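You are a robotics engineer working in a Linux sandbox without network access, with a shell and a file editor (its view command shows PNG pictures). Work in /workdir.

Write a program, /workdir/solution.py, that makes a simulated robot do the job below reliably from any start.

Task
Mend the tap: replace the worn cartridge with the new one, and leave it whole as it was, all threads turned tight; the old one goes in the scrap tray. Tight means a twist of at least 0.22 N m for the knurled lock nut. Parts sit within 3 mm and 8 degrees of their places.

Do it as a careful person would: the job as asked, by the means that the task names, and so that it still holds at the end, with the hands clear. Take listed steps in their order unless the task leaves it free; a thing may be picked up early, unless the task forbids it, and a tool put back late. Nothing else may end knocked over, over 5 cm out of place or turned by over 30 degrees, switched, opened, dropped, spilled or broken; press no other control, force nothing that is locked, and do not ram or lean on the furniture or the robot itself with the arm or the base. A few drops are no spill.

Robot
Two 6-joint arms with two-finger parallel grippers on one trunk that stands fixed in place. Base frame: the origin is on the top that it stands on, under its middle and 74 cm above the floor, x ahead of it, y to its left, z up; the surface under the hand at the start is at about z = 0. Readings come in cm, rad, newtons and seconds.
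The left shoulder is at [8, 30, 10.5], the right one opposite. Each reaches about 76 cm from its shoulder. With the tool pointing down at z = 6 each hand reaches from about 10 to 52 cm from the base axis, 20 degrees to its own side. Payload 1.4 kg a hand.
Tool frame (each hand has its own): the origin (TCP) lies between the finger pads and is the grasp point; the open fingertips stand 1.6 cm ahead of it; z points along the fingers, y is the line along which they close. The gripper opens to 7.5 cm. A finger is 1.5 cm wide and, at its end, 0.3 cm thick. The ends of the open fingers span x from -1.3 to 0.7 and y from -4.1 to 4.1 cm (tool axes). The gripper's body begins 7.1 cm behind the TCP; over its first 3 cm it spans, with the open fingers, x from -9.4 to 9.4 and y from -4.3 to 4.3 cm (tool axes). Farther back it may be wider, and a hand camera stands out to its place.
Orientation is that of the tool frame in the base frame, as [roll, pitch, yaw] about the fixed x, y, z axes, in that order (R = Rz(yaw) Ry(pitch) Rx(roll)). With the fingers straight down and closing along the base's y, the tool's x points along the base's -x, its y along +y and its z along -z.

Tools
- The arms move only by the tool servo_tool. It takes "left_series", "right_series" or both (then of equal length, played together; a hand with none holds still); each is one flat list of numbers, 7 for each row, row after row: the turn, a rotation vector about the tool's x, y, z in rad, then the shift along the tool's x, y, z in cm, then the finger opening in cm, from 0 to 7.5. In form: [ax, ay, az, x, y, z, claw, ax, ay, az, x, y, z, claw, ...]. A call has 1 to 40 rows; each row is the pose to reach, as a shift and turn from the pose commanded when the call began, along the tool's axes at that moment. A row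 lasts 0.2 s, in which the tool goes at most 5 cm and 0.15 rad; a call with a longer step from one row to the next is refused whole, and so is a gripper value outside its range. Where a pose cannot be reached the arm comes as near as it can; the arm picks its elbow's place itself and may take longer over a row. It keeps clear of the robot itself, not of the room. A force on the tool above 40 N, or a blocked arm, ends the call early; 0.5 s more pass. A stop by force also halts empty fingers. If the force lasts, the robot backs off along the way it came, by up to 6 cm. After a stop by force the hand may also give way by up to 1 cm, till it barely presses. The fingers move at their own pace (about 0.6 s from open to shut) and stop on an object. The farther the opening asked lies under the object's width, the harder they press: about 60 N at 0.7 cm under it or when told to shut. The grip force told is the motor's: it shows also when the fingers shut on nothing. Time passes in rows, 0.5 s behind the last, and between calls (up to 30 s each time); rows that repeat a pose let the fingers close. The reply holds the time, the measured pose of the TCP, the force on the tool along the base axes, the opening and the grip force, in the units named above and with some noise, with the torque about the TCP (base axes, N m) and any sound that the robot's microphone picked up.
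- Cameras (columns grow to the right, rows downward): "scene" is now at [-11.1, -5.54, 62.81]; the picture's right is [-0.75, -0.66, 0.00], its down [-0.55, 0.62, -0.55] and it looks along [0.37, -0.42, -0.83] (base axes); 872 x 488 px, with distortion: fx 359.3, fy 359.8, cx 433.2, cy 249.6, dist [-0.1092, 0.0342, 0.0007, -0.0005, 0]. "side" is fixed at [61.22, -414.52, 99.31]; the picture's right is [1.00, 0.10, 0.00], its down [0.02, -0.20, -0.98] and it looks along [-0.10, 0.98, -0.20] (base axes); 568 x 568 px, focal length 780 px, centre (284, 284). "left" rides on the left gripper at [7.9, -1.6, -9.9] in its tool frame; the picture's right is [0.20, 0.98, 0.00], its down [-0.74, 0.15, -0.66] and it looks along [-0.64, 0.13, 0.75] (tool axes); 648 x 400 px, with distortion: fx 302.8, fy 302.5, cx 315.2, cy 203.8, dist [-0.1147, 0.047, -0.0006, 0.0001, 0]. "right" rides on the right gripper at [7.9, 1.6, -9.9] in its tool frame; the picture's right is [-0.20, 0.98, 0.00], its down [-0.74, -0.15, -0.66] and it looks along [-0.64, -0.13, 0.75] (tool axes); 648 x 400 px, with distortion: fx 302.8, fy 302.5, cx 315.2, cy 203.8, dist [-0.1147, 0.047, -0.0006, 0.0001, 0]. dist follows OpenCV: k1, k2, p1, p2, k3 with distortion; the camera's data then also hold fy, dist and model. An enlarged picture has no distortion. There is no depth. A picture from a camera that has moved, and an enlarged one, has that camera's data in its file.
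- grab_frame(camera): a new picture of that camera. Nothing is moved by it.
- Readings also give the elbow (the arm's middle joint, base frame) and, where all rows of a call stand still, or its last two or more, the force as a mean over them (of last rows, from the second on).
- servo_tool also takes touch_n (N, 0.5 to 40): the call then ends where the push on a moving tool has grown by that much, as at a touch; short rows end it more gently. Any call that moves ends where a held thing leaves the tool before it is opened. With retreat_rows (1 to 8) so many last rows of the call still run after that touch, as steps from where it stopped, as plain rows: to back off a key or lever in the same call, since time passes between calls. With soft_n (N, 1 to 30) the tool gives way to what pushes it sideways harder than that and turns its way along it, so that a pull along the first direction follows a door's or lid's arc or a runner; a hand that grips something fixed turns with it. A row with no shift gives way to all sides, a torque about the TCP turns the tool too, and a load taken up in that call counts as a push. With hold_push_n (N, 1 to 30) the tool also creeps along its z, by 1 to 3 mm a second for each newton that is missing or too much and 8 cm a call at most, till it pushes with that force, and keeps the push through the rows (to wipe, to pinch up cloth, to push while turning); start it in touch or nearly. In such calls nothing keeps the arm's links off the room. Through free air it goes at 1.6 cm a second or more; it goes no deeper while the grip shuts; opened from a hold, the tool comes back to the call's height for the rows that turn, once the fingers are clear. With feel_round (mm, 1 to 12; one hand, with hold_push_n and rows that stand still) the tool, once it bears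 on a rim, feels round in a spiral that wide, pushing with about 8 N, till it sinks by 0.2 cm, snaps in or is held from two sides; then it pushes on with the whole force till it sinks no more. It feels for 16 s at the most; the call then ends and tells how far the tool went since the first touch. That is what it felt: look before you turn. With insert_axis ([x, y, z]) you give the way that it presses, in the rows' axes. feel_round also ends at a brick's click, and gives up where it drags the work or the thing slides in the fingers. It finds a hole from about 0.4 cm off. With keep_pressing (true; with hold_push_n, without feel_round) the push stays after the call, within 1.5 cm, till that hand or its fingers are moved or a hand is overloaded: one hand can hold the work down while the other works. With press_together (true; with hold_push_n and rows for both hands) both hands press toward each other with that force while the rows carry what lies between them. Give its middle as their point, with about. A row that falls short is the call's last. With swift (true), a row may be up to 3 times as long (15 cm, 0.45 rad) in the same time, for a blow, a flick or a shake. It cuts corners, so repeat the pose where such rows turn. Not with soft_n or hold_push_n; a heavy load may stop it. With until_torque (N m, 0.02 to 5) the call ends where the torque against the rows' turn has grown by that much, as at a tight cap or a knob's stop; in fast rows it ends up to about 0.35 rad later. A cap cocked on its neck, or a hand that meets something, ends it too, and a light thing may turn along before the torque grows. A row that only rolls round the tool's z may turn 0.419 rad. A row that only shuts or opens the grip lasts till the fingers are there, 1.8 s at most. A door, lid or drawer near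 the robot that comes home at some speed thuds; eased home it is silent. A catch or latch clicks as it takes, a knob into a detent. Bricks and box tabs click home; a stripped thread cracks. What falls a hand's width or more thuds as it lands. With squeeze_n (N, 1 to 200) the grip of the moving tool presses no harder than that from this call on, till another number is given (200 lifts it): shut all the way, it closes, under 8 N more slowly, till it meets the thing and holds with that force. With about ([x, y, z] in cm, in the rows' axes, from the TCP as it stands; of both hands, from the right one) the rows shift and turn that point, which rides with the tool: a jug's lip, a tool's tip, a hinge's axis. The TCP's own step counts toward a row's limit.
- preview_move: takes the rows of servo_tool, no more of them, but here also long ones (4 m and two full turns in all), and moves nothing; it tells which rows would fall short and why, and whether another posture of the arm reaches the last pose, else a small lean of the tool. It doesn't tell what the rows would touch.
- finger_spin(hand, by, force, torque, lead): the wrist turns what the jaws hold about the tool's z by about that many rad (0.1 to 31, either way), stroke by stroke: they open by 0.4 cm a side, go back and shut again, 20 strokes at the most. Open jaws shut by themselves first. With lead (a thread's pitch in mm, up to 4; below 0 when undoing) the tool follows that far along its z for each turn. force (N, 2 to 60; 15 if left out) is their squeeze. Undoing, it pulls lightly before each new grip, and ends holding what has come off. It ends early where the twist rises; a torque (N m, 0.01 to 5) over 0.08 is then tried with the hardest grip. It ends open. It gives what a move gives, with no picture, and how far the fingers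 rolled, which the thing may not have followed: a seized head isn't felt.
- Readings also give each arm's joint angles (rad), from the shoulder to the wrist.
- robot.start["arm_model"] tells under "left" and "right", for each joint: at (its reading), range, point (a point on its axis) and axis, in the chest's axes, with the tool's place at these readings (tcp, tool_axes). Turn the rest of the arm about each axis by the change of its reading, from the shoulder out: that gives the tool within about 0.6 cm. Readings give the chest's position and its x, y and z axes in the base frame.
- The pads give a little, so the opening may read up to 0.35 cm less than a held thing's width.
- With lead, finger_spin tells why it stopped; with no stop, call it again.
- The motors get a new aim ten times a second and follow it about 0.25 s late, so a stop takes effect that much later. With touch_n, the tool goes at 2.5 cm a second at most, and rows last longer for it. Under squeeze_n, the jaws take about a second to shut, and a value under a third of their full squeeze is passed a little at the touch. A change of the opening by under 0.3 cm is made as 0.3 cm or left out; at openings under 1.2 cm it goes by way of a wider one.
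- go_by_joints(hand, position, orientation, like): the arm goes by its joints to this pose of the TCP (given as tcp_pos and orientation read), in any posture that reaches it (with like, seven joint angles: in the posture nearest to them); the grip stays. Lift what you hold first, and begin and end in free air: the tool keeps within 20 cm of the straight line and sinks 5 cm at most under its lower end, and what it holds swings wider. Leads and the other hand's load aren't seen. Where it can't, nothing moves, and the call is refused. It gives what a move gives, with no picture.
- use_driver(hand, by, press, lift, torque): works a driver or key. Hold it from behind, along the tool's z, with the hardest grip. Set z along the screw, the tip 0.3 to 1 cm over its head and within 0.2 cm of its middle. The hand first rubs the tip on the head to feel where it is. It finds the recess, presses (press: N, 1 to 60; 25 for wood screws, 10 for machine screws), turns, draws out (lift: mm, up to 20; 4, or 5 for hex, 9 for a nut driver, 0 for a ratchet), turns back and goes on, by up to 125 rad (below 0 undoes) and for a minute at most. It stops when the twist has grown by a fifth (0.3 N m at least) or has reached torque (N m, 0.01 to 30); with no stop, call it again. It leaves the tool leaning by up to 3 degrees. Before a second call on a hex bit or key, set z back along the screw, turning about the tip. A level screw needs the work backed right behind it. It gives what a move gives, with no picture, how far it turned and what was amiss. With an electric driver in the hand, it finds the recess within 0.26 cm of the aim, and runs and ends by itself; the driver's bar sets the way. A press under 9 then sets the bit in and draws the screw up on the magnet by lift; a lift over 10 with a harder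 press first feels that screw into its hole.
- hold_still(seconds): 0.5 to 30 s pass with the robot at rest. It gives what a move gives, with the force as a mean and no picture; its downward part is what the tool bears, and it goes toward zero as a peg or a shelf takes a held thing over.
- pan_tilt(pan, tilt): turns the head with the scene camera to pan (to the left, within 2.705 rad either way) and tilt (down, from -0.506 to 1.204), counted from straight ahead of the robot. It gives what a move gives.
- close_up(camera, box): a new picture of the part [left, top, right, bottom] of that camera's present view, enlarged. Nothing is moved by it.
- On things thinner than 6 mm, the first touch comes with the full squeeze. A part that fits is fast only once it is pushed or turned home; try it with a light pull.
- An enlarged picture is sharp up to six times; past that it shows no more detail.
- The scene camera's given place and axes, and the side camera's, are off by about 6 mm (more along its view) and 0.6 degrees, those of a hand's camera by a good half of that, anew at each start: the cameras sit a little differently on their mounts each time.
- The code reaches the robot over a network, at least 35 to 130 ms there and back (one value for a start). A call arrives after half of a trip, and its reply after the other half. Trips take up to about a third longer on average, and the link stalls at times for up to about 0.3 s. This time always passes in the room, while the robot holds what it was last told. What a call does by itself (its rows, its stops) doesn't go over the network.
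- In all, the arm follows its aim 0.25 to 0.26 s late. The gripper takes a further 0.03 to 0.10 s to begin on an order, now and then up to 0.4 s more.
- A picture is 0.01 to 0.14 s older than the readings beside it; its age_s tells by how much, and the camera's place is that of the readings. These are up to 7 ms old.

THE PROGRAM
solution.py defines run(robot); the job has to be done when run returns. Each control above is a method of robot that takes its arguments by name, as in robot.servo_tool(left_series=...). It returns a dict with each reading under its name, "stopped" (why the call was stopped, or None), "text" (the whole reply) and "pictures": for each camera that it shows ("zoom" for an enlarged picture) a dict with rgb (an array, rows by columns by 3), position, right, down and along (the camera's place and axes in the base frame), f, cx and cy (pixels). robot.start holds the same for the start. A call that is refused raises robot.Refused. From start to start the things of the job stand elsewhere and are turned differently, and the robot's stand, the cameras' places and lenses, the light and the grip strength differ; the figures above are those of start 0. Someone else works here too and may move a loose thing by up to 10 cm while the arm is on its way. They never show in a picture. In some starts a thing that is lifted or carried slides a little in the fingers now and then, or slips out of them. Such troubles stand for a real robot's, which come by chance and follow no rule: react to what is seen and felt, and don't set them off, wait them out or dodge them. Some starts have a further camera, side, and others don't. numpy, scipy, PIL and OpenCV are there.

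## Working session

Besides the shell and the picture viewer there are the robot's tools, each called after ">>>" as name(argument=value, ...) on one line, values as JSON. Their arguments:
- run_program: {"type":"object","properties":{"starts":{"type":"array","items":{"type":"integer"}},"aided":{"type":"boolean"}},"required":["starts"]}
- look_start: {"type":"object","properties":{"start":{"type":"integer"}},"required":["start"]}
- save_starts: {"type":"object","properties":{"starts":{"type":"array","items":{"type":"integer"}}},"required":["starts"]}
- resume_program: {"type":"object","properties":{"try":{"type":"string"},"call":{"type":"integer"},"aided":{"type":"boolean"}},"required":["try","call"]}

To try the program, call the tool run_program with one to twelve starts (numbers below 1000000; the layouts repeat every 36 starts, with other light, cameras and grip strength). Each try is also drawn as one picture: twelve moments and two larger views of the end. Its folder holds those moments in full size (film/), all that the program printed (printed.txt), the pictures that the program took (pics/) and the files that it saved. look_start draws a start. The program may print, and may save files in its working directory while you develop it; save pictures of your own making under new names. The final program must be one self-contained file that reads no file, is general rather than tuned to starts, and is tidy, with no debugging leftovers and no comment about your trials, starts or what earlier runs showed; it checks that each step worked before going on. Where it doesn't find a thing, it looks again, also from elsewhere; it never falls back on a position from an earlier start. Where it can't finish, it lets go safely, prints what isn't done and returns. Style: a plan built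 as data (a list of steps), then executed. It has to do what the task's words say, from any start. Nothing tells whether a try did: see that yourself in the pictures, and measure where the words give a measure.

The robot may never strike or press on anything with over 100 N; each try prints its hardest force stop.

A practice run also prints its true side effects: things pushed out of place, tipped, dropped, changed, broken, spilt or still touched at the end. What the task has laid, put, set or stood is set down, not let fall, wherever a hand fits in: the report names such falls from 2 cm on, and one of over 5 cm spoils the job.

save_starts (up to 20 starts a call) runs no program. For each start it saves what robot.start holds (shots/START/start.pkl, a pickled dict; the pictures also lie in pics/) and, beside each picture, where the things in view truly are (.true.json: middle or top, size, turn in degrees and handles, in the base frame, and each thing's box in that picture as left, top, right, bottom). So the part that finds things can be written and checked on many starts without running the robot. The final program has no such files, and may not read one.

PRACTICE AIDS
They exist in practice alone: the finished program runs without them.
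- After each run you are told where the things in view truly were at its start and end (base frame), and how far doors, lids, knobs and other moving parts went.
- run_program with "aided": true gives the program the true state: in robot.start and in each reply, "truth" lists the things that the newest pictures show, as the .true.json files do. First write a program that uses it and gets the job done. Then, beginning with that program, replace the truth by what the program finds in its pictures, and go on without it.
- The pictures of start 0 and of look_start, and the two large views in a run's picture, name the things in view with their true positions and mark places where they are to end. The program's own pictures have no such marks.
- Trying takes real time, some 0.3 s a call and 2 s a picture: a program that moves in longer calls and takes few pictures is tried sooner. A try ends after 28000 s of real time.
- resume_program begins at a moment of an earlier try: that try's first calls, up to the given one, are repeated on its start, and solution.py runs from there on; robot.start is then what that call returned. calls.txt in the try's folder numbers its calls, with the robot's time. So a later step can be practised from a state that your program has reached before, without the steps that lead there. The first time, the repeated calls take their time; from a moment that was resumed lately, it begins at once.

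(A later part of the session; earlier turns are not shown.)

View /workdir/view/a.jpg

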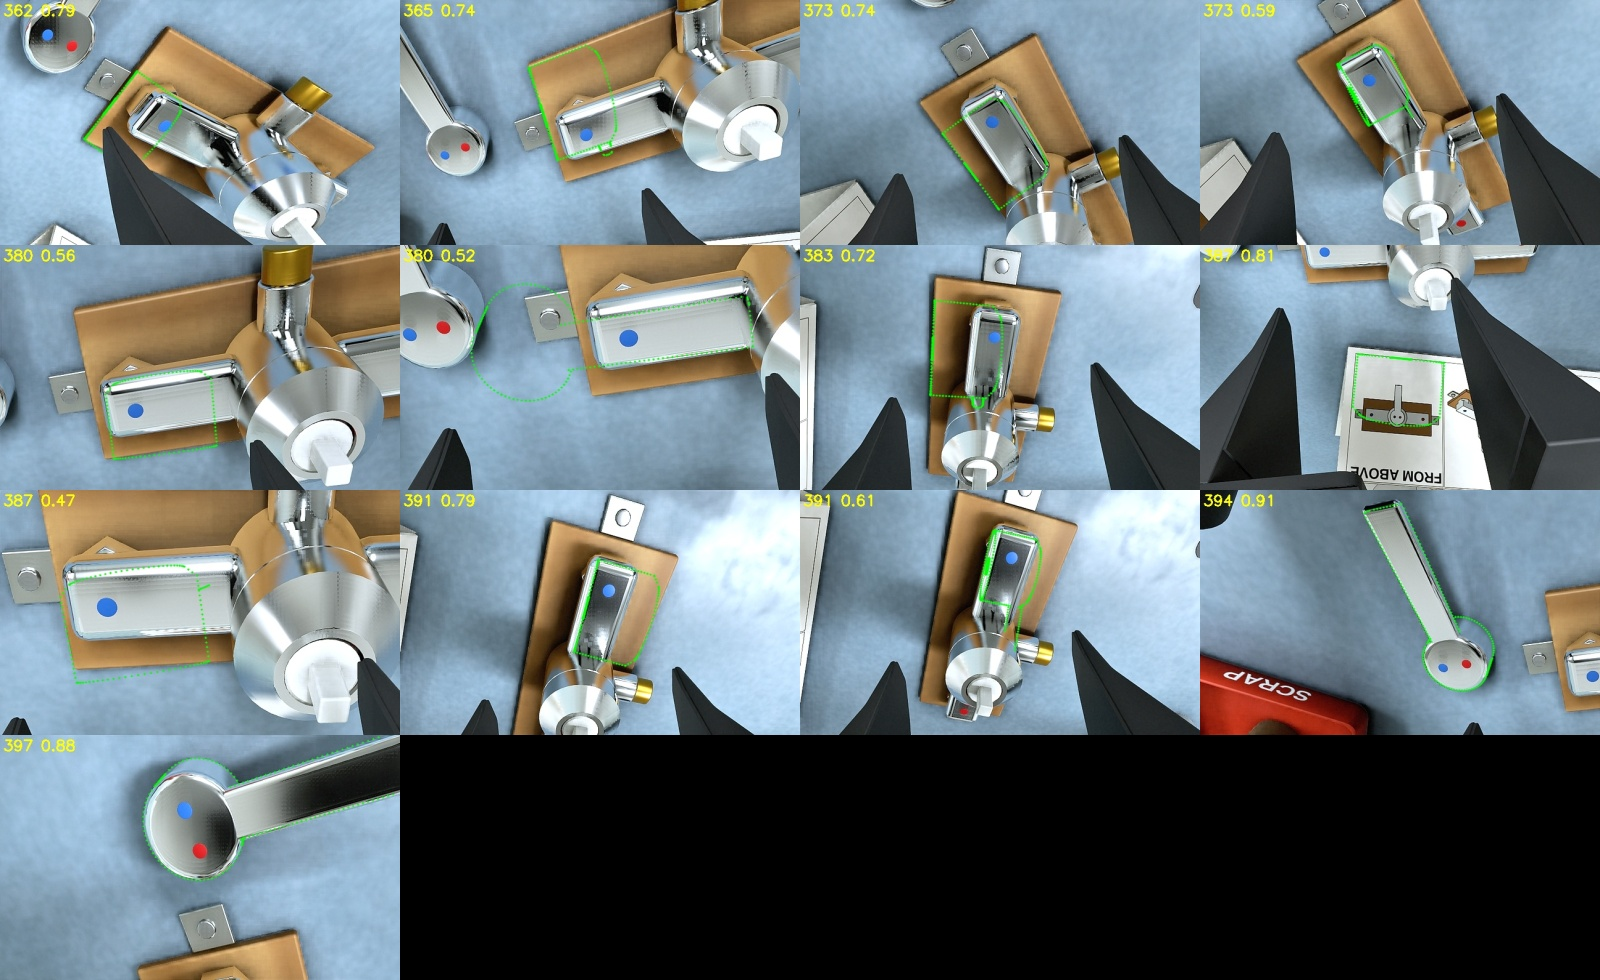

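View /workdir/view/b.jpg

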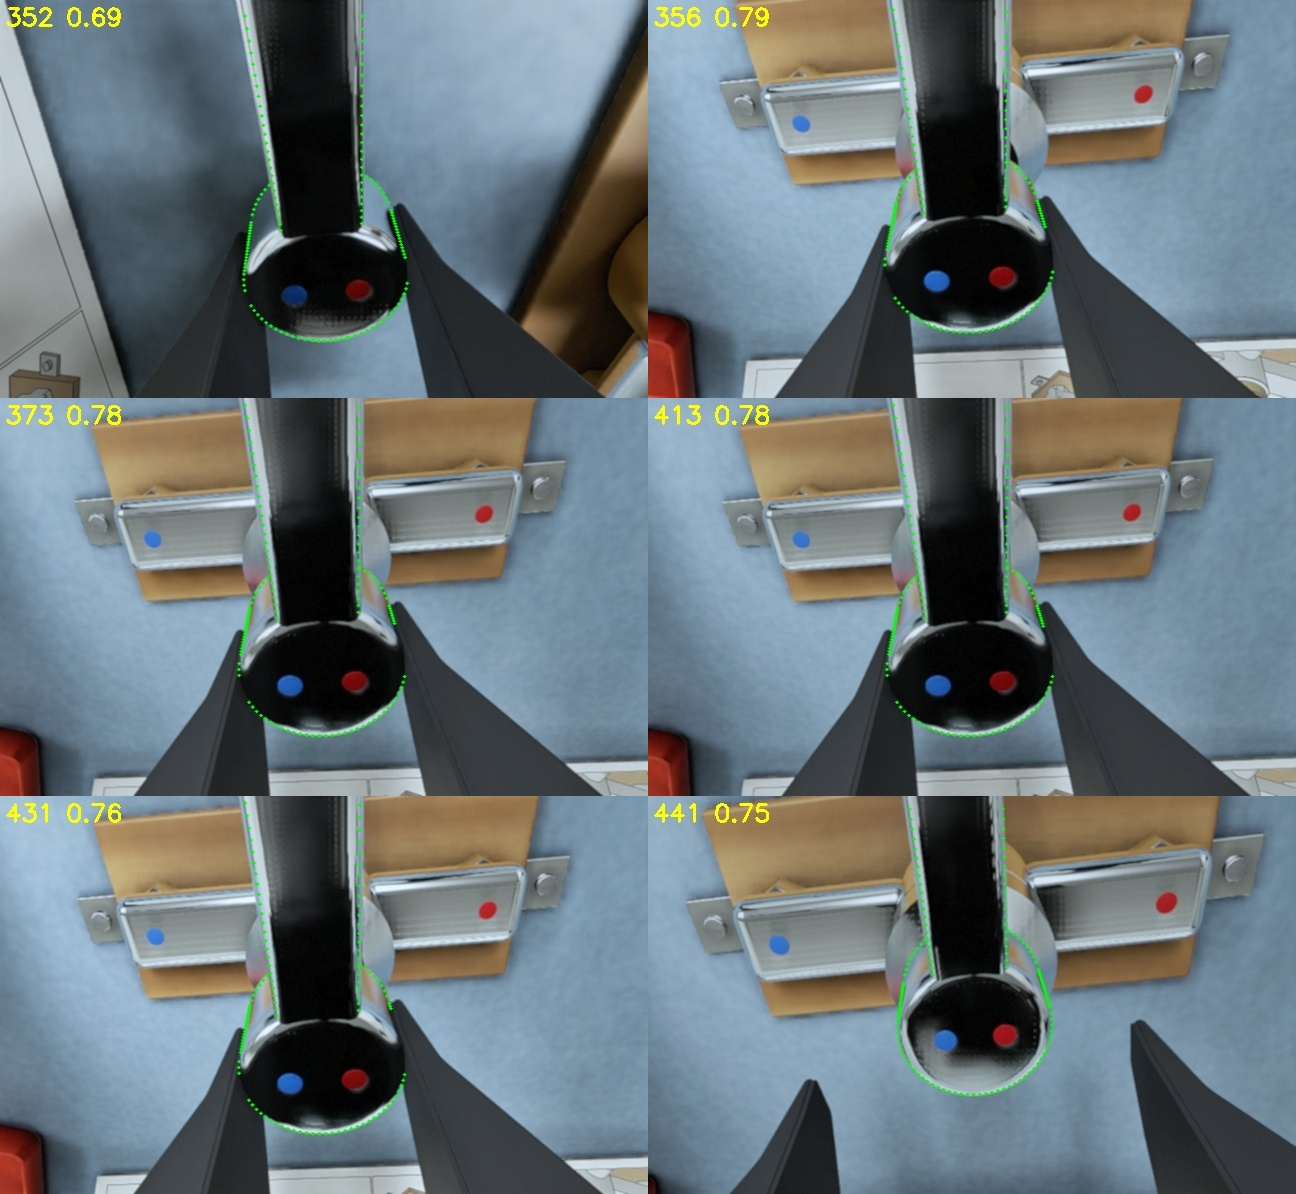

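```bash
cd /workdir && wc -l src/*.py && cat mk.sh && cat src/a_geom.py src/b_parts.py
```

```text
   318 src/a_geom.py
   142 src/b_parts.py
   320 src/c_see.py
   209 src/d_scene.py
   212 src/e_hand.py
   237 src/f_work.py
   306 src/g_handle.py
   308 src/h_job.py
  2052 total
# usage: sh mk.sh [final | exp [state file] | dev [last step [state file]]]
case "$1" in
 final) cat src/*.py > solution.py;;
 exp) cat src/*.py dev.py devrun.py exp.py > solution.py; echo "LAST = 99" >> solution.py
    if [ -n "$2" ]; then echo "RESUME = '$(base64 -w0 $2)'" >> solution.py; else echo "RESUME = None" >> solution.py; fi;;
 *) cat src/*.py dev.py devrun.py > solution.py; echo "LAST = ${2:-99}" >> solution.py
    if [ -n "$3" ]; then echo "RESUME = '$(base64 -w0 $3)'" >> solution.py; else echo "RESUME = None" >> solution.py; fi;;
esac
python3 -m py_compile solution.py && wc -l solution.py
"""Mends the tap: takes it apart, swaps the cartridge and puts it together again.

Lengths are in cm. The scene camera finds the tap; each hand is calibrated on the tap's board and then
measures the parts by fitting their outlines to its own pictures. PLAN, at the end, lists the steps.
"""
import collections
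import contextlib
import copy
import dataclasses
import functools
import itertools

import cv2
import numpy as np
from numpy.lib.stride_tricks import sliding_window_view
from scipy.ndimage import binary_closing, binary_opening, distance_transform_edt, maximum_filter1d
from scipy.optimize import least_squares
from scipy.spatial import ConvexHull
from scipy.spatial.transform import Rotation

UP = np.array([0.0, 0.0, 1.0])

Fit = collections.namedtuple("Fit", "pose information support")
Sighting = collections.namedtuple("Sighting", "shot screens fits")
Block = collections.namedtuple("Block", "place half rounding top")


# ---------------------------------------------------------------- poses

def rot(vector):
    return cv2.Rodrigues(np.asarray(vector, float))[0]


def rotvec(matrix):
    return Rotation.from_matrix(matrix).as_rotvec()


def unit(v):
    return v / np.maximum(np.linalg.norm(v, axis=-1, keepdims=True), 1e-12)


def wrap(angle, period=2 * np.pi):
    return (angle + period / 2) % period - period / 2


def turn_between(a, b):
    """The shortest rotation that takes direction a to direction b."""
    axis = np.cross(a, b) + [0, 1e-9, 0]
    return rot(unit(axis) * np.arctan2(np.linalg.norm(axis), a @ b))


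def circle(count, radius=1.0, z=0.0):
    angles = np.arange(count) * 2 * np.pi / count
    return np.c_[radius * np.cos(angles), radius * np.sin(angles), np.full(count, z)]


def sphere(count):
    """Directions that are spread evenly all round."""
    k = np.arange(count) + 0.5
    z, around = 1 - 2 * k / count, np.pi * (1 + 5 ** 0.5) * k
    return np.c_[np.sqrt(1 - z * z)[:, None] * np.c_[np.cos(around), np.sin(around)], z]


def corners_of(xs, ys, zs):
    return np.array([(x, y, z) for x in xs for y in ys for z in zs], float)


class Pose:
    """A rigid placement: rotation R and position p (cm)."""

    def __init__(self, R=None, p=(0, 0, 0)):
        self.R = np.eye(3) if R is None else np.array(R, float)
        self.p = np.array(p, float)

    def __matmul__(self, other):
        if isinstance(other, Pose):
            return Pose(self.R @ other.R, self.R @ other.p + self.p)
        return np.asarray(other, float) @ self.R.T + self.p

    def inv(self):
        return Pose(self.R.T, -self.R.T @ self.p)

    def shifted(self, by):
        return Pose(self.R, self.p + by)

    def nudged(self, twist):
        """Turned about its own origin by twist[:3] and shifted by twist[3:], in the outer axes."""
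        return Pose(rot(twist[:3]) @ self.R, self.p + twist[3:])

    def twist_to(self, other):
        return np.r_[rotvec(other.R @ self.R.T), other.p - self.p]

    @property
    def yaw(self):
        return np.arctan2(-self.R[0, 1], self.R[1, 1])

    @property
    def tilt(self):
        return np.arccos(np.clip(self.R[2, 2], -1, 1))


def upright(yaw, p=(0, 0, 0)):
    return Pose(rot(yaw * UP), p)


def pointing_down(yaw, p=(0, 0, 0)):
    return Pose(rot(yaw * UP) @ np.diag([-1.0, 1.0, -1.0]), p)


# ---------------------------------------------------------------- shapes

class Solid:
    """A shape as sampled edges, each with the normals of its two faces."""

    def __init__(self):
        self.edges = np.zeros((0, 13))
        self.tests = []
        self.pieces = []

    def _add(self, point, tangent, normal_a, normal_b, crease):
        columns = np.broadcast_arrays(point, tangent, normal_a, normal_b)
        rows = np.concatenate(columns, axis=-1).reshape(-1, 12)
        self.edges = np.vstack([self.edges, np.c_[rows, np.full(len(rows), crease)]])

    def lathe(self, profile, creases=()):
        """Adds a turned body; profile is its counter-clockwise outline as (radius, height)."""
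        profile = np.array(profile, float)
        step = np.roll(profile, -1, axis=0) - profile
        normals = unit(np.c_[step[:, 1], -step[:, 0]])
        angles = np.arange(72) * np.pi / 36

        def swept(rz, turn=0.0):
            a = angles + turn
            return np.c_[rz[0] * np.cos(a), rz[0] * np.sin(a), np.full(len(a), rz[1])]

        for i, corner in enumerate(profile):
            convex = step[i - 1, 0] * step[i, 1] - step[i - 1, 1] * step[i, 0] > 0
            if corner[0] > 0 and (convex or i in creases):
                self._add(swept(corner), swept((1, 0), np.pi / 2),
                          swept(normals[i - 1]), swept(normals[i]), i in creases)
            length = np.linalg.norm(step[i])
            if normals[i, 0] > 0.1 and length > 0.4:
                for t in np.linspace(0, 1, int(length / 0.15) + 2)[1:-1]:
                    self._add(swept(corner + t * step[i]), swept(step[i] / length),
                              swept(normals[i], -np.pi / 72), swept(normals[i], np.pi / 72), False)

        def inside(points):
            r, z = np.hypot(points[..., 0], points[..., 1]), points[..., 2]
            odd = np.zeros(r.shape, bool)
            for (r0, z0), (dr, dz) in zip(profile, step):
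                if dz:
                    t = (z - z0) / dz
                    odd ^= (t >= 0) & (t < 1) & (r < r0 + t * dr)
            return odd

        self.tests.append(inside)
        points = np.vstack([circle(16, r, z) for r, z in profile if r > 0])
        self.pieces.append(points[ConvexHull(points).vertices])
        return self

    def hull(self, corners, creases=False, spacing=0.12):
        """Adds the convex body that has these corners."""
        corners = np.array(corners, float)
        hull = ConvexHull(corners)
        planes = hull.equations
        for face, others in enumerate(hull.neighbors):
            for k, other in enumerate(others):
                if other > face and planes[face, :3] @ planes[other, :3] < 0.999:
                    a, b = corners[np.delete(hull.simplices[face], k)]
                    t = np.linspace(0, 1, int(np.linalg.norm(b - a) / spacing) + 3)[1:-1, None]
                    self._add(a + t * (b - a), unit(b - a), planes[face, :3], planes[other, :3], creases)
        planes = np.unique(planes.round(6), axis=0)
        self.tests.append(lambda points: np.all(points @ planes[:, :3].T + planes[:, 3] < 0, axis=-1))
        self.pieces.append(corners)
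        return self

    def box(self, xs, ys, zs, creases=False, spacing=0.12):
        return self.hull(corners_of(xs, ys, zs), creases, spacing)

    def inside(self, points):
        return np.any([test(points) for test in self.tests], axis=0)

    def hides(self, points, eye):
        """Which of the points the solid hides from the eye (both in its own frame)."""
        corners, ways = np.vstack(self.pieces), unit(eye - points) + 1e-12
        crossings = np.array([corners.min(axis=0) - points, corners.max(axis=0) - points]) / ways
        enter = np.maximum(crossings.min(axis=0).max(axis=1), 0.08)
        leave = np.minimum(crossings.max(axis=0).min(axis=1), np.linalg.norm(eye - points, axis=1))
        steps = enter[:, None] + np.arange(0, (leave - enter).max(initial=0), 0.12)
        within = steps < leave[:, None]
        within[within] = self.inside((points[:, None] + steps[..., None] * ways[:, None])[within])
        return within.any(axis=1)

    def outline(self, eye):
        """Points and tangents of the edges that show from the eye."""
        point, tangent, normal_a, normal_b = np.split(self.edges[:, :12], 4, axis=1)
        front_a, front_b = (np.sum(n * (eye - point), axis=1) > 0 for n in (normal_a, normal_b))
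        shown = np.flatnonzero((front_a != front_b) | (front_a & front_b & (self.edges[:, 12] > 0)))
        lifted = point[shown] + 0.02 * unit(normal_a[shown] + normal_b[shown])
        shown = shown[~self.hides(lifted, eye)]
        return point[shown], tangent[shown]


# ---------------------------------------------------------------- pictures

class Shot:
    """A picture with its camera model; pose places the camera (x right, y down, z along)."""

    def __init__(self, picture, gain=1.0):
        self.gain = np.float32(gain)
        self.image = picture["rgb"].astype(np.float32) * self.gain
        self.size = np.array(self.image.shape[1::-1])
        self.focal = np.array([picture["f"], picture.get("fy", picture["f"])])
        self.centre = np.array([picture["cx"], picture["cy"]]) - 0.5
        self.dist = np.array(picture.get("dist", np.zeros(5)), float)
        axes = np.column_stack([picture[k] for k in ("right", "down", "along")])
        self.pose = Pose(Rotation.from_matrix(axes).as_matrix(), picture["position"])

    def placed(self, pose):
        moved = copy.copy(self)
        moved.pose = pose
        return moved

    def project(self, points):
        local = (np.asarray(points, float) - self.pose.p) @ self.pose.R
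        depth = np.maximum(local[..., 2], 1e-3)
        x, y = np.clip(local[..., 0] / depth, -9, 9), np.clip(local[..., 1] / depth, -9, 9)
        k1, k2, p1, p2, k3 = self.dist
        r2 = x * x + y * y
        radial = 1 + r2 * (k1 + r2 * (k2 + r2 * k3))
        return np.stack([x * radial + 2 * p1 * x * y + p2 * (r2 + 2 * x * x),
                         y * radial + p1 * (r2 + 2 * y * y) + 2 * p2 * x * y], -1) * self.focal + self.centre

    def rays(self, pixels):
        flat = (np.asarray(pixels, float).reshape(-1, 1, 2) - self.centre) / self.focal
        flat = cv2.undistortPointsIter(flat, np.eye(3), self.dist, None, None, (3, 30, 1e-9)).reshape(-1, 2)
        return unit(np.c_[flat, np.ones(len(flat))] @ self.pose.R.T)

    def at_height(self, pixels, z):
        rays = self.rays(pixels)
        return self.pose.p + rays * ((z - self.pose.p[2]) / rays[:, 2])[:, None]

    def within(self, pixels, margin=0):
        return np.all((pixels >= margin) & (pixels <= self.size - 1 - margin), axis=-1)

    def scale_at(self, point):
        """Pixels per cm at a point."""
        return self.focal[0] / max((point - self.pose.p) @ self.pose.R[:, 2], 1.0)

    def normals(self, points, tangents):
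        pixels = self.project(points)
        along = unit(self.project(points + 0.01 * tangents) - pixels)
        return pixels, np.stack([along[..., 1], -along[..., 0]], -1)

    def covered(self, pieces):
        """Which pixels show one of the convex pieces, each given by its corners."""
        mask = np.zeros(self.image.shape[:2], np.uint8)
        for piece in pieces:
            pixels = np.clip(self.project(np.vstack([piece, (piece + np.roll(piece, 1, 0)) / 2])), -9999, 9999)
            cv2.fillConvexPoly(mask, cv2.convexHull(pixels.round().astype(np.int32)), 1)
        return mask > 0


def sample(image, pixels):
    grid = pixels.reshape(len(pixels), -1, 2).astype(np.float32)
    values = cv2.remap(image, grid[..., 0], grid[..., 1], cv2.INTER_LINEAR, borderMode=cv2.BORDER_REPLICATE)
    return values.reshape(pixels.shape[:-1] + image.shape[2:])


def widened(mask, radius):
    disc = cv2.getStructuringElement(cv2.MORPH_ELLIPSE, (2 * radius + 1,) * 2)
    return cv2.dilate(mask.astype(np.float32), disc)


def profiles(image, pixels, normals, offsets):
    """The image along each normal, averaged over three neighbouring lines."""
    sideways = np.stack([-normals[:, 1], normals[:, 0]], -1)
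    lines = pixels[:, None] + offsets[:, None] * normals[:, None]
    return sum(sample(image, lines + k * sideways[:, None]) for k in (-1, 0, 1)) / 3


def nearest_edges(image, pixels, normals, width, levels=None):
    """Offset along each normal to the most likely edge, and how clear that edge is (0 to 1).

    With levels, only a fall from above the first to below the second counts."""
    reach = int(4 * width) + 8
    offsets = 0.5 * np.arange(-reach, reach + 1)
    values = profiles(image, pixels, normals, offsets).reshape(len(pixels), len(offsets), -1)
    slope = np.linalg.norm(values[:, 7:-3] - values[:, 3:-7], axis=2)
    left, mid, right = slope[:, :-2], slope[:, 1:-1], slope[:, 2:]
    offsets = offsets[6:-6]
    clear = np.where((mid >= left) & (mid > right), mid ** 2 / (mid ** 2 + 14.0 ** 2), 0)
    if levels:
        clear *= (values[:, :-12, 0] > levels[0]) & (values[:, 12:, 0] < levels[1])
    best = np.arange(len(pixels)), np.argmax(clear * np.exp(-0.5 * (offsets / width) ** 2), axis=1)
    bend = np.minimum(left[best] + right[best] - 2 * mid[best], -1e-6)
    return offsets[best[1]] + np.clip(0.25 * (left[best] - right[best]) / bend, -0.5, 0.5), clear[best]


def solve_pose(shot, pose, points, targets, normals, weights, prior, scale):
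    """Moves pose so that its points project onto the lines through targets (robustly).

    prior is (pose, axes, spreads): the spreads of turn and shift along those axes.
    Returns the pose, its information matrix and the misses in pixels."""
    anchor, axes, spreads = prior
    stiff = np.kron(np.eye(2), axes.T) / np.asarray(spreads, float)[:, None]
    for _ in range(5):
        world = pose @ points
        pixels = shot.project(world)
        miss = np.sum((targets - pixels) * normals, axis=1)
        slope = np.stack([np.sum((shot.project(world + 1e-3 * e) - pixels) * normals, axis=1)
                          for e in np.eye(3)], 1) * 1e3
        jacobian = np.c_[np.cross(world - pose.p, slope), slope]
        w = weights / (1 + (miss / scale) ** 2) / (3 * scale) ** 2
        information = jacobian.T @ (w[:, None] * jacobian) + stiff.T @ stiff
        pull = jacobian.T @ (w * miss) + stiff.T @ stiff @ pose.twist_to(anchor)
        pose = pose.nudged(np.linalg.solve(information, pull))
    return pose, information, miss


# ---------------------------------------------------------------- what the things look like

BENCH_COLOUR = np.array([100, 128, 150], np.float32)
BOARD = np.array([4.49, 9.99, 0.2, 0.67])
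BODY_DOTS = np.array([(0, 7.505, 3.557), (0, -7.505, 3.557)])
BODY_TOP, STEM_TOP = 7.1, 11.2
THREAD_PITCH, THREAD_LENGTH = 0.15, 0.48
TAP_BLOCKS = [(0, (4.5, 10), 0, 0.8), (0, (1.2, 12.3), 0, 0.5), (0, (1.7, 9), 0, 3.56), (-3.2, (3.2, 1.05), 0, 4.2),
              (0, (0, 0), 2.8, 5.8), (0, (0, 0), 2.1, BODY_TOP)]
TRAY = np.array([6.5, 5.5, 2.8])
TRAY_FLOOR = 0.4
FINGER_OUTLINE = np.array([(0.63, 0.63, -0.5), (0.604, 0.278, 1.575), (0.604, 0, 1.575),
                           (-0.47, 0, 1.585), (-1.665, 0, 0.3), (-4.135, 0.16, -2.5)])


@functools.lru_cache(16)
def fingers_solid(opening):
    solid = Solid()
    waist = [(x, y, -0.7) for x in (0.65, -2.6) for y in (0, 0.7)]
    tip = [(x, y, 1.62) for x in (0.65, -0.5) for y in (0, 0.32)] + [(-1.7, 0, 0.3)]
    knee = [(x, y, -2.5) for x in (0.65, -4.2) for y in (0, 1.35)]
    root = [(x, y, z) for x in (0.65, -9.4) for y in (0, 2.4) for z in (-4.4, -6.2)]
    for side in (-1, 1):
        for corners in (tip + waist, waist + knee, knee + root):
            solid.hull((np.array(corners) + [0, opening / 2, 0]) * [1, side, 1], spacing=0.9)
    return solid.box((-9.4, 0.7), (-4.4, 4.4), (-8.5, -6.1), spacing=1.5)


def hand_points(opening):
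    """Points on the gripper, its camera and the wrist, in the tool's frame; all but the tips with a margin."""
    finger = [(0.6, 0.3, 1.6), (-0.5, 0.3, 1.6), (-1.7, 0.5, 0.3), (0.6, 0.7, -0.7), (-2.9, 0.9, -1.0),
              (-4.2, 1.4, -2.3), (0.7, 1.6, -3), (-6.7, 2, -3.6), (-9.8, 2.4, -3.9), (-9.8, 0, -3.9), (0.9, 2.5, -5.4)]
    fingers = [(x, side * (y + opening / 2), z) for x, y, z in finger for side in (-1, 1)]
    palm = corners_of((-9.6, -6, -2.5, 1), (-2.2, 0, 2.2), [-5.8])
    camera = np.vstack([corners_of([x], (-3.2, 0, 3.2), [z]) for x, z in ((5, -9), (9.4, -8.8), (10.8, -10.6))])
    wrist = np.vstack([circle(8, 5, -13), circle(12, 11, -15)[3:10]]) - [4.4, 0, 0]
    return np.vstack([fingers, palm, camera, wrist])


def cartridge_body():
    return Solid().lathe([(0, 0), (1.58, 0), (1.75, 0.17), (1.75, 3.4), (1.65, 3.5), (1.2, 3.5),
                          (1.2, 5.54), (1.09, 5.65), (0, 5.65)], creases=(5,))


def with_keys(solid):
    """Adds the cartridge's square stem and its two lugs."""
    solid.box((-0.445, 0.445), (-0.445, 0.445), (5.55, 7.6), spacing=0.07)
    for side in (-1, 1):
        solid.box((-0.235, 0.235), (1.6 * side, 2.045 * side), (2.66, 3.48), spacing=0.07)
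    return solid


def lever_solid():
    hub = [(0.5, 0), (2.1, 0), (2.1, 2.56), (1.79, 2.86), (0, 2.86), (0, 1.9), (0.5, 1.9)]
    handle = [(x, side * y, z) for side in (-1, 1) for x, low, high in ((-1.2, 1.99, 2.66), (-9.14, 3.1, 3.81))
              for y, z in ((0.79, low), (0.94, low + 0.15), (0.94, high - 0.15), (0.79, high))]
    return Solid().lathe(hub, creases=(0, 1)).hull(handle, spacing=0.2)


@dataclasses.dataclass(eq=False)
class Part:
    """A part of the tap; its frame has the origin under its axis and, when fitted, the tap's axes."""

    name: str
    solid: Solid
    colour: str
    width: float            # across the fingers
    waist: tuple            # the heights between which it has that width
    grip: float             # height of the TCP over its foot
    seat: float             # height of its foot when it is fitted
    entry: float            # height of its foot where the close fit begins
    keyed: bool = False
    dots: tuple = ()

    def __post_init__(self):
        self.corners = np.vstack(self.solid.pieces)
        low, high = self.corners.min(axis=0), self.corners.max(axis=0)
        self.radius, self.height, self.middle = high[1], high[2], (low + high) / 2
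        points = np.random.default_rng(0).uniform(low, high, (1500, 3))
        self.filling = points[self.solid.inside(points)][:200]
        self.opening = min(self.width + 2.0, 7.5)
        self.clear = BODY_TOP if self.keyed else STEM_TOP       # height of its foot when just free of the tap
        self.pinch = np.mean(self.waist) * UP


CARTRIDGE_BODY, CARTRIDGE_KEYS = cartridge_body(), with_keys(Solid())
TAP_BODY = (Solid().lathe([(0, 0), (2.8, 0), (2.8, 5.8), (2.1, 5.8), (2.1, 7.1), (1.7, 7.1), (1.7, 3.5), (0, 3.5)])
            .box((-1.6, 1.6), (-8.9, 8.9), (0.7, 3.4), spacing=2))
CARTRIDGE = dict(solid=with_keys(cartridge_body()), width=2.4, waist=(3.6, 5.5), grip=5.35, seat=3.6, entry=BODY_TOP,
                 keyed=True)
WORN = Part("worn cartridge", colour="tan", **CARTRIDGE)
NEW = Part("new cartridge", colour="blue", **CARTRIDGE)
NUT = Part("lock nut", Solid().lathe([(2.16, 0.08), (2.24, 0), (2.38, 0), (2.45, 0.08), (2.45, 1.45), (2.37, 1.53),
                                      (1.315, 1.53), (1.255, 1.47), (1.255, 1.22), (2.16, 1.22)], creases=(0, 2, 9)),
           "brass", width=4.9, waist=(0, 1.53), grip=1.85, seat=5.92, entry=8.05)
RING = Part("red ring", Solid().lathe([(1.34, 0), (1.62, 0), (1.7, 0.08), (1.7, 0.85), (1.62, 0.93), (1.34, 0.93),
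                                       (1.26, 0.85), (1.26, 0.08)]),
            "red", width=3.4, waist=(0, 0.93), grip=1.75, seat=7.45, entry=9.25)
DOME = Part("dome", Solid().lathe([(2.52, 0), (2.8, 0), (2.8, 1.92), (1.595, 3.25), (1.275, 3.25), (1.26, 3.1),
                                   (2.5, 1.8)], creases=(0, 1, 2, 3, 4, 6)),
            "chrome", width=5.6, waist=(0, 1.92), grip=1.95, seat=5.8, entry=7.45)
LEVER = Part("lever", lever_solid(), "chrome", width=4.2, waist=(0, 2.56), grip=2.2, seat=9.3, entry=STEM_TOP,
             dots=((0, 0.8, 2.864), (0, -0.8, 2.864)))


def side_rests(part):
    """Directions in the part's frame that point up when it lies on its side."""
    return unit(np.array([(-0.13, 1, 0), (-0.13, -1, 0)])) if part is LEVER else circle(60)


def head_rest(part):
    """The direction in the part's frame that points up when it lies upside down."""
    return unit(np.array([-0.09 * (part is LEVER), 0, -1]))


def white_balance(shot):
    """The channel gains that bring the bench top in front of the robot to BENCH_COLOUR."""
    pixels = shot.project([(x, y, 0) for x in range(4, 41) for y in range(-50, 51)])
    colours = sample(shot.image, pixels[shot.within(pixels)]) + 1
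    bluish = (colours[:, 1] > 50) & (colours[:, 2] > 1.05 * colours[:, 0]) & (colours[:, 2] < 2.4 * colours[:, 0])
    return BENCH_COLOUR / np.median(colours[bluish], axis=0) if bluish.sum() > 30 else 1.0


def coloured(image, name):
    """Which pixels of a white-balanced image have the named colour."""
    r, g, b = np.moveaxis(image + 1, -1, 0)
    if name == "bench":
        return (np.abs(np.log(b / r) - 0.42) < 0.2) & (np.abs(np.log(g / r) - 0.26) < 0.12) & (g > 42) & (g < 190)
    if name == "benchlike":
        return (np.abs(np.log(b / r) - 0.42) < 0.26) & (np.abs(np.log(g / r) - 0.26) < 0.16) & (g > 22)
    if name == "red":
        return (r - g) / (r + g + 30) > 0.33
    yellowness = (r - b) / (r + b + 30)
    if name == "blue":
        return (yellowness < -0.4) & (b > 1.4 * g)
    if name == "chrome":
        return (yellowness > -0.3) & (yellowness < 0.15) & ~coloured(image, "bench")
    if name == "tan":
        return (yellowness > 0.05) & (yellowness < 0.3) & (g > 0.78 * r)
    return (g > 0.55 * r) & (g < 0.95 * r) & (yellowness > (0.39 if name == "brass" else 0.15))
```

```bash
cd /workdir && cat src/c_see.py
```

```text
# ---------------------------------------------------------------- the tap's board

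def board_outline(eye, spacing=0.3):
    """Points, tangents and outward directions along the board's silhouette, in the tap's frame."""
    a, b, low, high = BOARD
    corners = np.array([(a, b), (-a, b), (-a, -b), (a, -b), (a, b)])
    rows = []
    for p, q in zip(corners[:-1], corners[1:]):
        along = unit(q - p)
        out = np.array([along[1], -along[0]])
        z = low if (eye[:2] - p) @ out > 0 else high
        rows += [np.r_[p + t * (q - p), z, along, 0, out, 0]
                 for t in np.linspace(0.04, 0.96, int(np.abs(q - p).round().max() / spacing))]
    return np.split(np.array(rows), 3, axis=1)


def find_dots(shot, point, colour):
    """Centres of the red (colour 0) or blue (colour 2) spots that are as large as a dot at point."""
    image = shot.image
    excess = image[..., colour] - image[..., 1 - colour // 2]
    strength = excess / (2 * image[..., colour] - excess + 30)
    count, labels, stats, _ = cv2.connectedComponentsWithStats((strength > 0.36).astype(np.uint8))
    area = shot.scale_at(point) ** 2
    centres = []
    for i in range(1, count):
        x, y, w, h, size = stats[i]
        corners = np.array([(x, y), (x + w, y + h)])
        if 0.1 * area < size < 1.3 * area and size > 0.5 * w * h and shot.within(corners, 3).all():
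            box = np.s_[y - 2:y + h + 2, x - 2:x + w + 2]
            weight = np.clip(1.6 * excess[box] / np.median(excess[box][labels[box] == i]) - 0.4, 0, 1)
            moments = cv2.moments(weight.astype(np.float32))
            centres.append((x - 2 + moments["m10"] / moments["m00"], y - 2 + moments["m01"] / moments["m00"]))
    return np.array(centres).reshape(-1, 2)


def with_dots(marks, shot, pose, points, dots, reach):
    """Adds to marks (points, targets, normals, weights) the dots that lie within reach pixels of their points."""
    for point, found in zip(points, dots):
        gaps = np.linalg.norm(found - shot.project(pose @ point), axis=1)
        if len(gaps) and gaps.min() < reach:
            extra = [point] * 2, [found[gaps.argmin()]] * 2, np.eye(2), [30.0] * 2
            marks = [np.concatenate(pair) for pair in zip(marks, extra)]
    return marks


def board_marks(shot, warmth, pose, width):
    """Pairs the board's outline with the edges between wood and bench."""
    points, tangents, _ = board_outline(pose.inv() @ shot.pose.p)
    pixels, normals = shot.normals(pose @ points, tangents @ pose.R.T)
    offsets, clear = nearest_edges(warmth, pixels, -normals, width, levels=(20, -6))
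    return points, pixels - offsets[:, None] * normals, normals, clear * shot.within(pixels, 4)


def sight_board(shot, guess, spreads, reach):
    """Fits the tap's board and dots; guess may be reach cm off. Returns a Fit."""
    warmth = shot.image[..., 0] - shot.image[..., 2]
    dots = [find_dots(shot, guess @ point, colour) for point, colour in zip(BODY_DOTS, (0, 2))]
    points, _, out = board_outline(guess.inv() @ shot.pose.p, 0.8)
    steps = np.arange(-reach, reach + 0.01, 0.25)
    shifts = np.array([(x, y, 0) for x in steps for y in steps])[:, None]
    sign = np.clip(warmth / 15, -1, 1)
    trials = []
    for yaw in np.arange(-2, 3) * 0.015 * reach:
        turned = guess.nudged(np.r_[yaw * UP, 0, 0, 0])
        inner, outer = (shot.project(turned @ (points + d * out) + shifts) for d in (-0.35, 0.35))
        scores = (np.minimum(sample(sign, inner), -sample(sign, outer)).clip(0) * shot.within(inner)).sum(1)
        trials.append((scores.max(), turned.shifted(shifts[scores.argmax(), 0])))
    pose = max(trials, key=lambda trial: trial[0])[1]
    for width in np.maximum(np.array([0.6, 0.3, 0.15, 0.1]) * shot.scale_at(pose.p), 1.2):
        marks = with_dots(board_marks(shot, warmth, pose, width), shot, pose, BODY_DOTS, dots, 3 * width)
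        pose, information, miss = solve_pose(shot, pose, *marks, (guess, np.eye(3), spreads), width / 4)
    weights = marks[3] * (np.abs(miss) < 0.3 * width + 0.5)
    return Fit(pose, information, weights.sum() / 300)


# ---------------------------------------------------------------- the fingers

def sight_fingers(shot, opening):
    """Where the tool's frame lies, from its fingers' outline; shot is placed in the supposed frame."""
    rows = []
    for side in (-1, 1):
        corners = (FINGER_OUTLINE + [0, opening / 2, 0]) * [1, side, 1]
        for a, b, count in zip(corners[:-1], corners[1:], (12, 3, 6, 6, 10)):
            rows += [np.r_[a + t * (b - a), -side * unit(b - a)] for t in np.linspace(0.2, 0.8, count)]
    points, tangents = np.split(np.array(rows), 2, axis=1)
    pixels, normals = shot.normals(points, tangents)
    scale = shot.scale_at(np.zeros(3))
    steps = np.arange(-0.9, 0.91, 0.04) * scale
    shifts = np.array([(x, y) for x in steps for y in steps])[:, None]
    light = np.minimum(shot.image.max(axis=2), 90)
    contrast = sample(light, pixels + shifts + 0.1 * scale * normals) - sample(light, pixels + shifts - 0.1 * scale * normals)
    pose = Pose(p=shot.pose.R[:, :2] @ shifts[contrast.sum(axis=1).argmax(), 0] / scale)
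    for width in np.array([0.15, 0.08, 0.05]) * scale:
        pixels, normals = shot.normals(pose @ points, tangents @ pose.R.T)
        offsets, clear = nearest_edges(shot.image, pixels, normals, width)
        prior = Pose(), np.eye(3), [0.003] * 3 + [0.3] * 3
        pose, information, miss = solve_pose(shot, pose, points, pixels + offsets[:, None] * normals, normals,
                                             clear, prior, width / 4)
    return Fit(pose, information, np.mean(clear * (np.abs(miss) < 0.03 * scale)))


# ---------------------------------------------------------------- parts

def edge_field(shot, blur):
    """Per pixel, how much an edge there runs along or across, as the cosine and sine of twice its angle."""
    smooth = cv2.GaussianBlur(shot.image, (0, 0), 0.8)
    gx, gy = (cv2.Sobel(smooth, cv2.CV_32F, k, 1 - k) / 8 for k in (1, 0))
    xx, yy, xy = (gx * gx).sum(axis=2), (gy * gy).sum(axis=2), (gx * gy).sum(axis=2)
    return cv2.GaussianBlur(np.dstack([xx - yy, 2 * xy]) / (xx + yy + 6.0 ** 2)[..., None], (0, 0), blur)


def in_view(shot, points, screens):
    """Which points lie in the picture and behind none of the screens (placed solids)."""
    shown = shot.within(shot.project(points), 3)
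    for place, screen in screens:
        shown &= ~screen.hides(place.inv() @ points, place.inv() @ shot.pose.p)
    return shown


def seen_outline(shot, solid, pose, screens):
    points, tangents = solid.outline(pose.inv() @ shot.pose.p)
    shown = in_view(shot, pose @ points, screens)
    return points[shown], tangents[shown]


def right_colour(shot, part, pose, screens):
    points = pose @ part.filling
    shown = in_view(shot, points, screens)
    return np.sum(coloured(sample(shot.image, shot.project(points)), part.colour) & shown) > 0.2 * shown.sum()


def edge_scores(shot, field, pose, outline, shifts):
    """How well the outline follows edges, for each shift of the pose."""
    points, tangents = pose @ outline[0], outline[1] @ pose.R.T
    if len(points) < 10:
        return np.zeros(len(shifts))
    normals = shot.normals(points, tangents)[1]
    doubled = np.c_[normals[:, 0] ** 2 - normals[:, 1] ** 2, 2 * normals[:, 0] * normals[:, 1]]
    return np.sum(sample(field, shot.project(points + shifts[:, None])) * doubled, axis=2).mean(axis=1)


def best_shift(shot, solid, pose, screens, axes, reach, depths):
    """The pose, shifted along two axes and in depth, at which the outline follows edges best."""
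    steps = np.linspace(-reach, reach, 17)
    shifts = np.array([(a, b, depth) for a in steps for b in steps for depth in depths])
    shifts = shifts @ np.vstack([axes, unit(pose.p - shot.pose.p)])
    field = edge_field(shot, max(0.075 * reach * shot.scale_at(pose.p), 0.6))
    outline = [rows[::2] for rows in seen_outline(shot, solid, pose, screens)]
    return pose.shifted(shifts[edge_scores(shot, field, pose, outline, shifts).argmax()])


def refine(shot, part, pose, prior, screens, widths, solid=None):
    """Draws the part's outline onto the nearest edges; widths (cm) say how far these may be."""
    dots = [find_dots(shot, pose @ point, colour) for point, colour in zip(part.dots, (0, 2))]
    for width in np.maximum(np.array(widths) * shot.scale_at(pose.p), 0.9):
        points, tangents = seen_outline(shot, solid or part.solid, pose, screens)
        if len(points) < 20:
            return Fit(pose, np.eye(6), 0.0)
        pixels, normals = shot.normals(pose @ points, tangents @ pose.R.T)
        offsets, clear = nearest_edges(shot.image, pixels, normals, width)
        marks = points, pixels + offsets[:, None] * normals, normals, clear
        marks = with_dots(marks, shot, pose, part.dots, dots, 5 * width)
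        pose, information, miss = solve_pose(shot, pose, *marks, prior, width / 2)
    return Fit(pose, information, np.average(np.minimum(marks[3], 1) * (np.abs(miss) < width),
                                             weights=np.maximum(marks[3] / 3, 1)))


def likely_turns(shot, pose, screens):
    """The cartridge's pose, turned about its axis to where the edges of lugs and stem show best."""
    field = edge_field(shot, max(0.025 * shot.scale_at(pose.p), 0.6))
    turned = [pose @ upright(yaw) for yaw in np.radians(np.arange(-90, 90, 3))]
    outlines = [seen_outline(shot, CARTRIDGE_KEYS, p, screens + [(pose, CARTRIDGE_BODY)]) for p in turned]
    scores = np.array([edge_scores(shot, field, p, outline, np.zeros((1, 3)))[0] * len(outline[0])
                       for p, outline in zip(turned, outlines)])
    peaks = np.flatnonzero((scores >= np.roll(scores, 1)) & (scores >= np.roll(scores, -1)))
    return [turned[i] for i in peaks[np.argsort(-scores[peaks])][:4]]


def fit_part(shot, part, guess, axes, spreads, screens, reach=0.6):
    """Fits a part near guess; spreads say how far it may turn about and shift along the axes."""
    solid = CARTRIDGE_BODY if part.keyed else part.solid
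    loosest = axes.T[np.argsort(spreads[3:])[1:]]
    pose = best_shift(shot, solid, guess, screens, loosest, reach, np.arange(-3, 4) * 0.4 if min(spreads[3:]) > 0.5 else [0])
    fit = refine(shot, part, pose, (guess, axes, spreads), screens, (0.2, 0.12, 0.07, 0.04, 0.03), solid)
    return fit_keys(shot, part, fit, axes, spreads, screens)


def fit_keys(shot, part, fit, axes, spreads, screens):
    """Completes the fit of a cartridge's body by its turn."""
    if not part.keyed or fit.support < 0.3:
        return fit
    fits = [refine(shot, part, pose, (pose, axes, spreads), screens, (0.05, 0.03, 0.025))
            for pose in likely_turns(shot, fit.pose, screens)]
    return max(fits, key=lambda fit: fit.support)


def surroundings(part, pose, margin):
    """The corners of the space that a close-up of the part should show."""
    corners = corners_of((-1, 1), (-1, 1), (0, 1)) * [part.radius + margin, part.radius + margin, part.height]
    return pose @ np.vstack([corners] + [(-5.5, 0, 3)] * (part is LEVER))


def close_up(robot, camera, shot, points):
    """An enlarged picture of the part of shot that shows these points."""
    pixels = shot.project(points)
    low, high = pixels.min(axis=0), pixels.max(axis=0)
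    half = shot.size / 2 * np.clip(np.max((high - low) / shot.size), 0.17, 0.98)
    middle = np.clip((low + high) / 2, half + 1, shot.size - half - 1)
    box = np.r_[middle - half, middle + half].round().tolist()
    return Shot(robot.close_up(camera=camera, box=box)["pictures"]["zoom"], shot.gain)


# ---------------------------------------------------------------- parts that lie any way up

EYES = sphere(200)


@functools.cache
def sketches(part):
    """For each of EYES, points (from the part's middle) and tangents spread along the outline seen from there."""
    rows = []
    for eye in EYES:
        points, tangents = part.solid.outline(part.middle + 20 * eye)
        apart = np.unique(np.round(points / 0.3), axis=0, return_index=True)[1]
        rows.append(np.c_[points - part.middle, tangents][np.resize(np.random.default_rng(0).permutation(apart), 56)])
    return np.array(rows)


@functools.cache
def attitudes(part):
    """Rotations in which the part may lie, and how likely each is."""
    ups = [(up, 1.0) for up in (UP, head_rest(part), *side_rests(part))]
    if part is LEVER:
        rows = [(rot(yaw * UP) @ turn_between(up, UP), weight) for up, weight in ups + [(up, 0.85) for up in sphere(50)]
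                for yaw in np.radians(np.arange(0, 360, 7.5))]
    else:
        rows = [(turn_between(UP, axis), weight) for axis, weight in ups + [(axis, 0.85) for axis in sphere(350)]]
    return [np.array(column) for column in zip(*rows)]


def edge_maps(shot, wanted):
    """For each of eight directions, how near a wanted pixel with an edge of that direction is."""
    field = edge_field(shot, 0.5) * wanted[..., None]
    maps = [np.maximum(field @ np.float32(way[:2]), 0) ** 2 for way in circle(8)]
    maps = np.array([cv2.GaussianBlur(widened(strength, 2), (0, 0), 1.2) for strength in maps])
    return maps - 0.6 * maps.mean(axis=0)


def match_sketches(shot, part, maps, place):
    """The poses of the part, lying on about this point, whose outlines follow the edges best; with their scores."""
    turns, weights = attitudes(part)
    centres = place - (turns[:, 2] @ (part.corners - part.middle).T).min(axis=1)[:, None] * UP
    eyes = np.einsum("oij,oi->oj", turns, unit(shot.pose.p - centres))
    rows, back = sketches(part)[np.argmax(eyes @ EYES.T, axis=1)], turns.transpose(0, 2, 1)
    pixels, normals = shot.normals(rows[..., :3] @ back + centres[:, None], rows[..., 3:] @ back)
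    origin, pitch = shot.project(centres.mean(axis=0)), 0.22 * shot.scale_at(centres.mean(axis=0))
    half, slack = 40, 7
    steps = pitch * np.arange(-half - slack, half + slack + 1)
    grid = origin + np.stack(np.meshgrid(steps, steps), -1)
    patches = np.array([sample(strength, grid) for strength in maps]) * shot.within(grid)
    windows = sliding_window_view(patches, (2 * slack + 1,) * 2, axis=(1, 2))
    ways = np.round(np.arctan2(normals[..., 1], normals[..., 0]) * 8 / np.pi).astype(int) % 8
    cells = np.clip(np.round((pixels - origin) / pitch).astype(int), -half, half) + half
    scores = sum(windows[way, row, column] for way, column, row in zip(ways.T, *cells.T))
    best = scores.max(axis=(1, 2)) * weights
    for i in np.argsort(-best)[:6]:
        shift = np.array(np.unravel_index(scores[i].argmax(), scores[i].shape))[::-1] - slack
        centre = shot.at_height(shot.project(centres[i]) + pitch * shift, centres[i, 2])[0]
        yield best[i], Pose(turns[i], centre - turns[i] @ part.middle)


def likely_poses(shot, part, places, screens):
    """Poses in which the part may lie on one of the places, in groups by where they show; the likeliest first."""
    place, fingers = screens[0]
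    free = widened(shot.covered([place @ piece for piece in fingers.pieces]), 3) == 0
    colour = free & (coloured(shot.image, part.colour) | ((shot.image.min(axis=2) > 120) & (part is NEW)))
    maps, off_colour = edge_maps(shot, widened(colour, 3) * free), np.float32(distance_transform_edt(~colour))
    pixels = shot.project(places + 1.5 * UP)
    near = shot.within(pixels) & (sample(off_colour, pixels) < [2 * shot.scale_at(place) for place in places])
    groups = []
    for _, pose in sorted((match for place in places[near] for match in match_sketches(shot, part, maps, place)),
                          key=lambda match: -match[0])[:300]:
        way = unit(pose @ part.middle - shot.pose.p)
        group = next((group for group in groups
                      if np.linalg.norm(np.cross(way, group[0] @ part.middle - shot.pose.p)) < 2.5), None)
        if group is None:
            if len(groups) < 5 and right_colour(shot, part, pose, screens):
                groups.append([pose])
        elif len(group) < 8 and not any(alike(part, pose, other) for other in group):
            group.append(pose)
    return groups


def alike(part, a, b):
    turned = np.linalg.norm((a.R - b.R)[:, 0 if part is LEVER else 2:])
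    return turned < 0.45 and np.linalg.norm(a @ part.middle - b @ part.middle) < 1.0


def fit_lying(shot, zoom, part, guess, screens):
    """Fits the part from a rough guess in shot, then in its close-up; what is mostly hidden gets little support."""
    spreads = [0.2] * 3 + [1] * 3
    pose = refine(shot, part, guess, (guess, np.eye(3), spreads), screens, (0.3, 0.18)).pose
    fit = refine(zoom, part, pose, (pose, np.eye(3), spreads), screens, (0.2, 0.12, 0.07, 0.04, 0.03))
    fit = fit_keys(zoom, part, fit, np.eye(3), spreads, screens)
    shown = in_view(zoom, fit.pose @ part.filling, screens).mean()
    return fit._replace(support=fit.support * min(0.3 + shown, 1) * right_colour(zoom, part, fit.pose, screens))


def agreed(part, first, second):
    """Of the fits in two sightings, the one that the other sighting bears out best."""
    fits = []
    for own, other in ((first, second), (second, first)):
        for fit in own.fits:
            prior = fit.pose, np.eye(3), [0.001] * 3 + [0.5] * 3
            check = refine(other.shot, part, fit.pose, prior, other.screens, (0.3, 0.15, 0.08, 0.05))
            if np.linalg.norm(check.pose.p - fit.pose.p) < 1.2:
                fits.append(fit._replace(support=(fit.support + check.support) / 2))
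    return max(fits, key=lambda fit: fit.support, default=Fit(None, None, 0.0))
```

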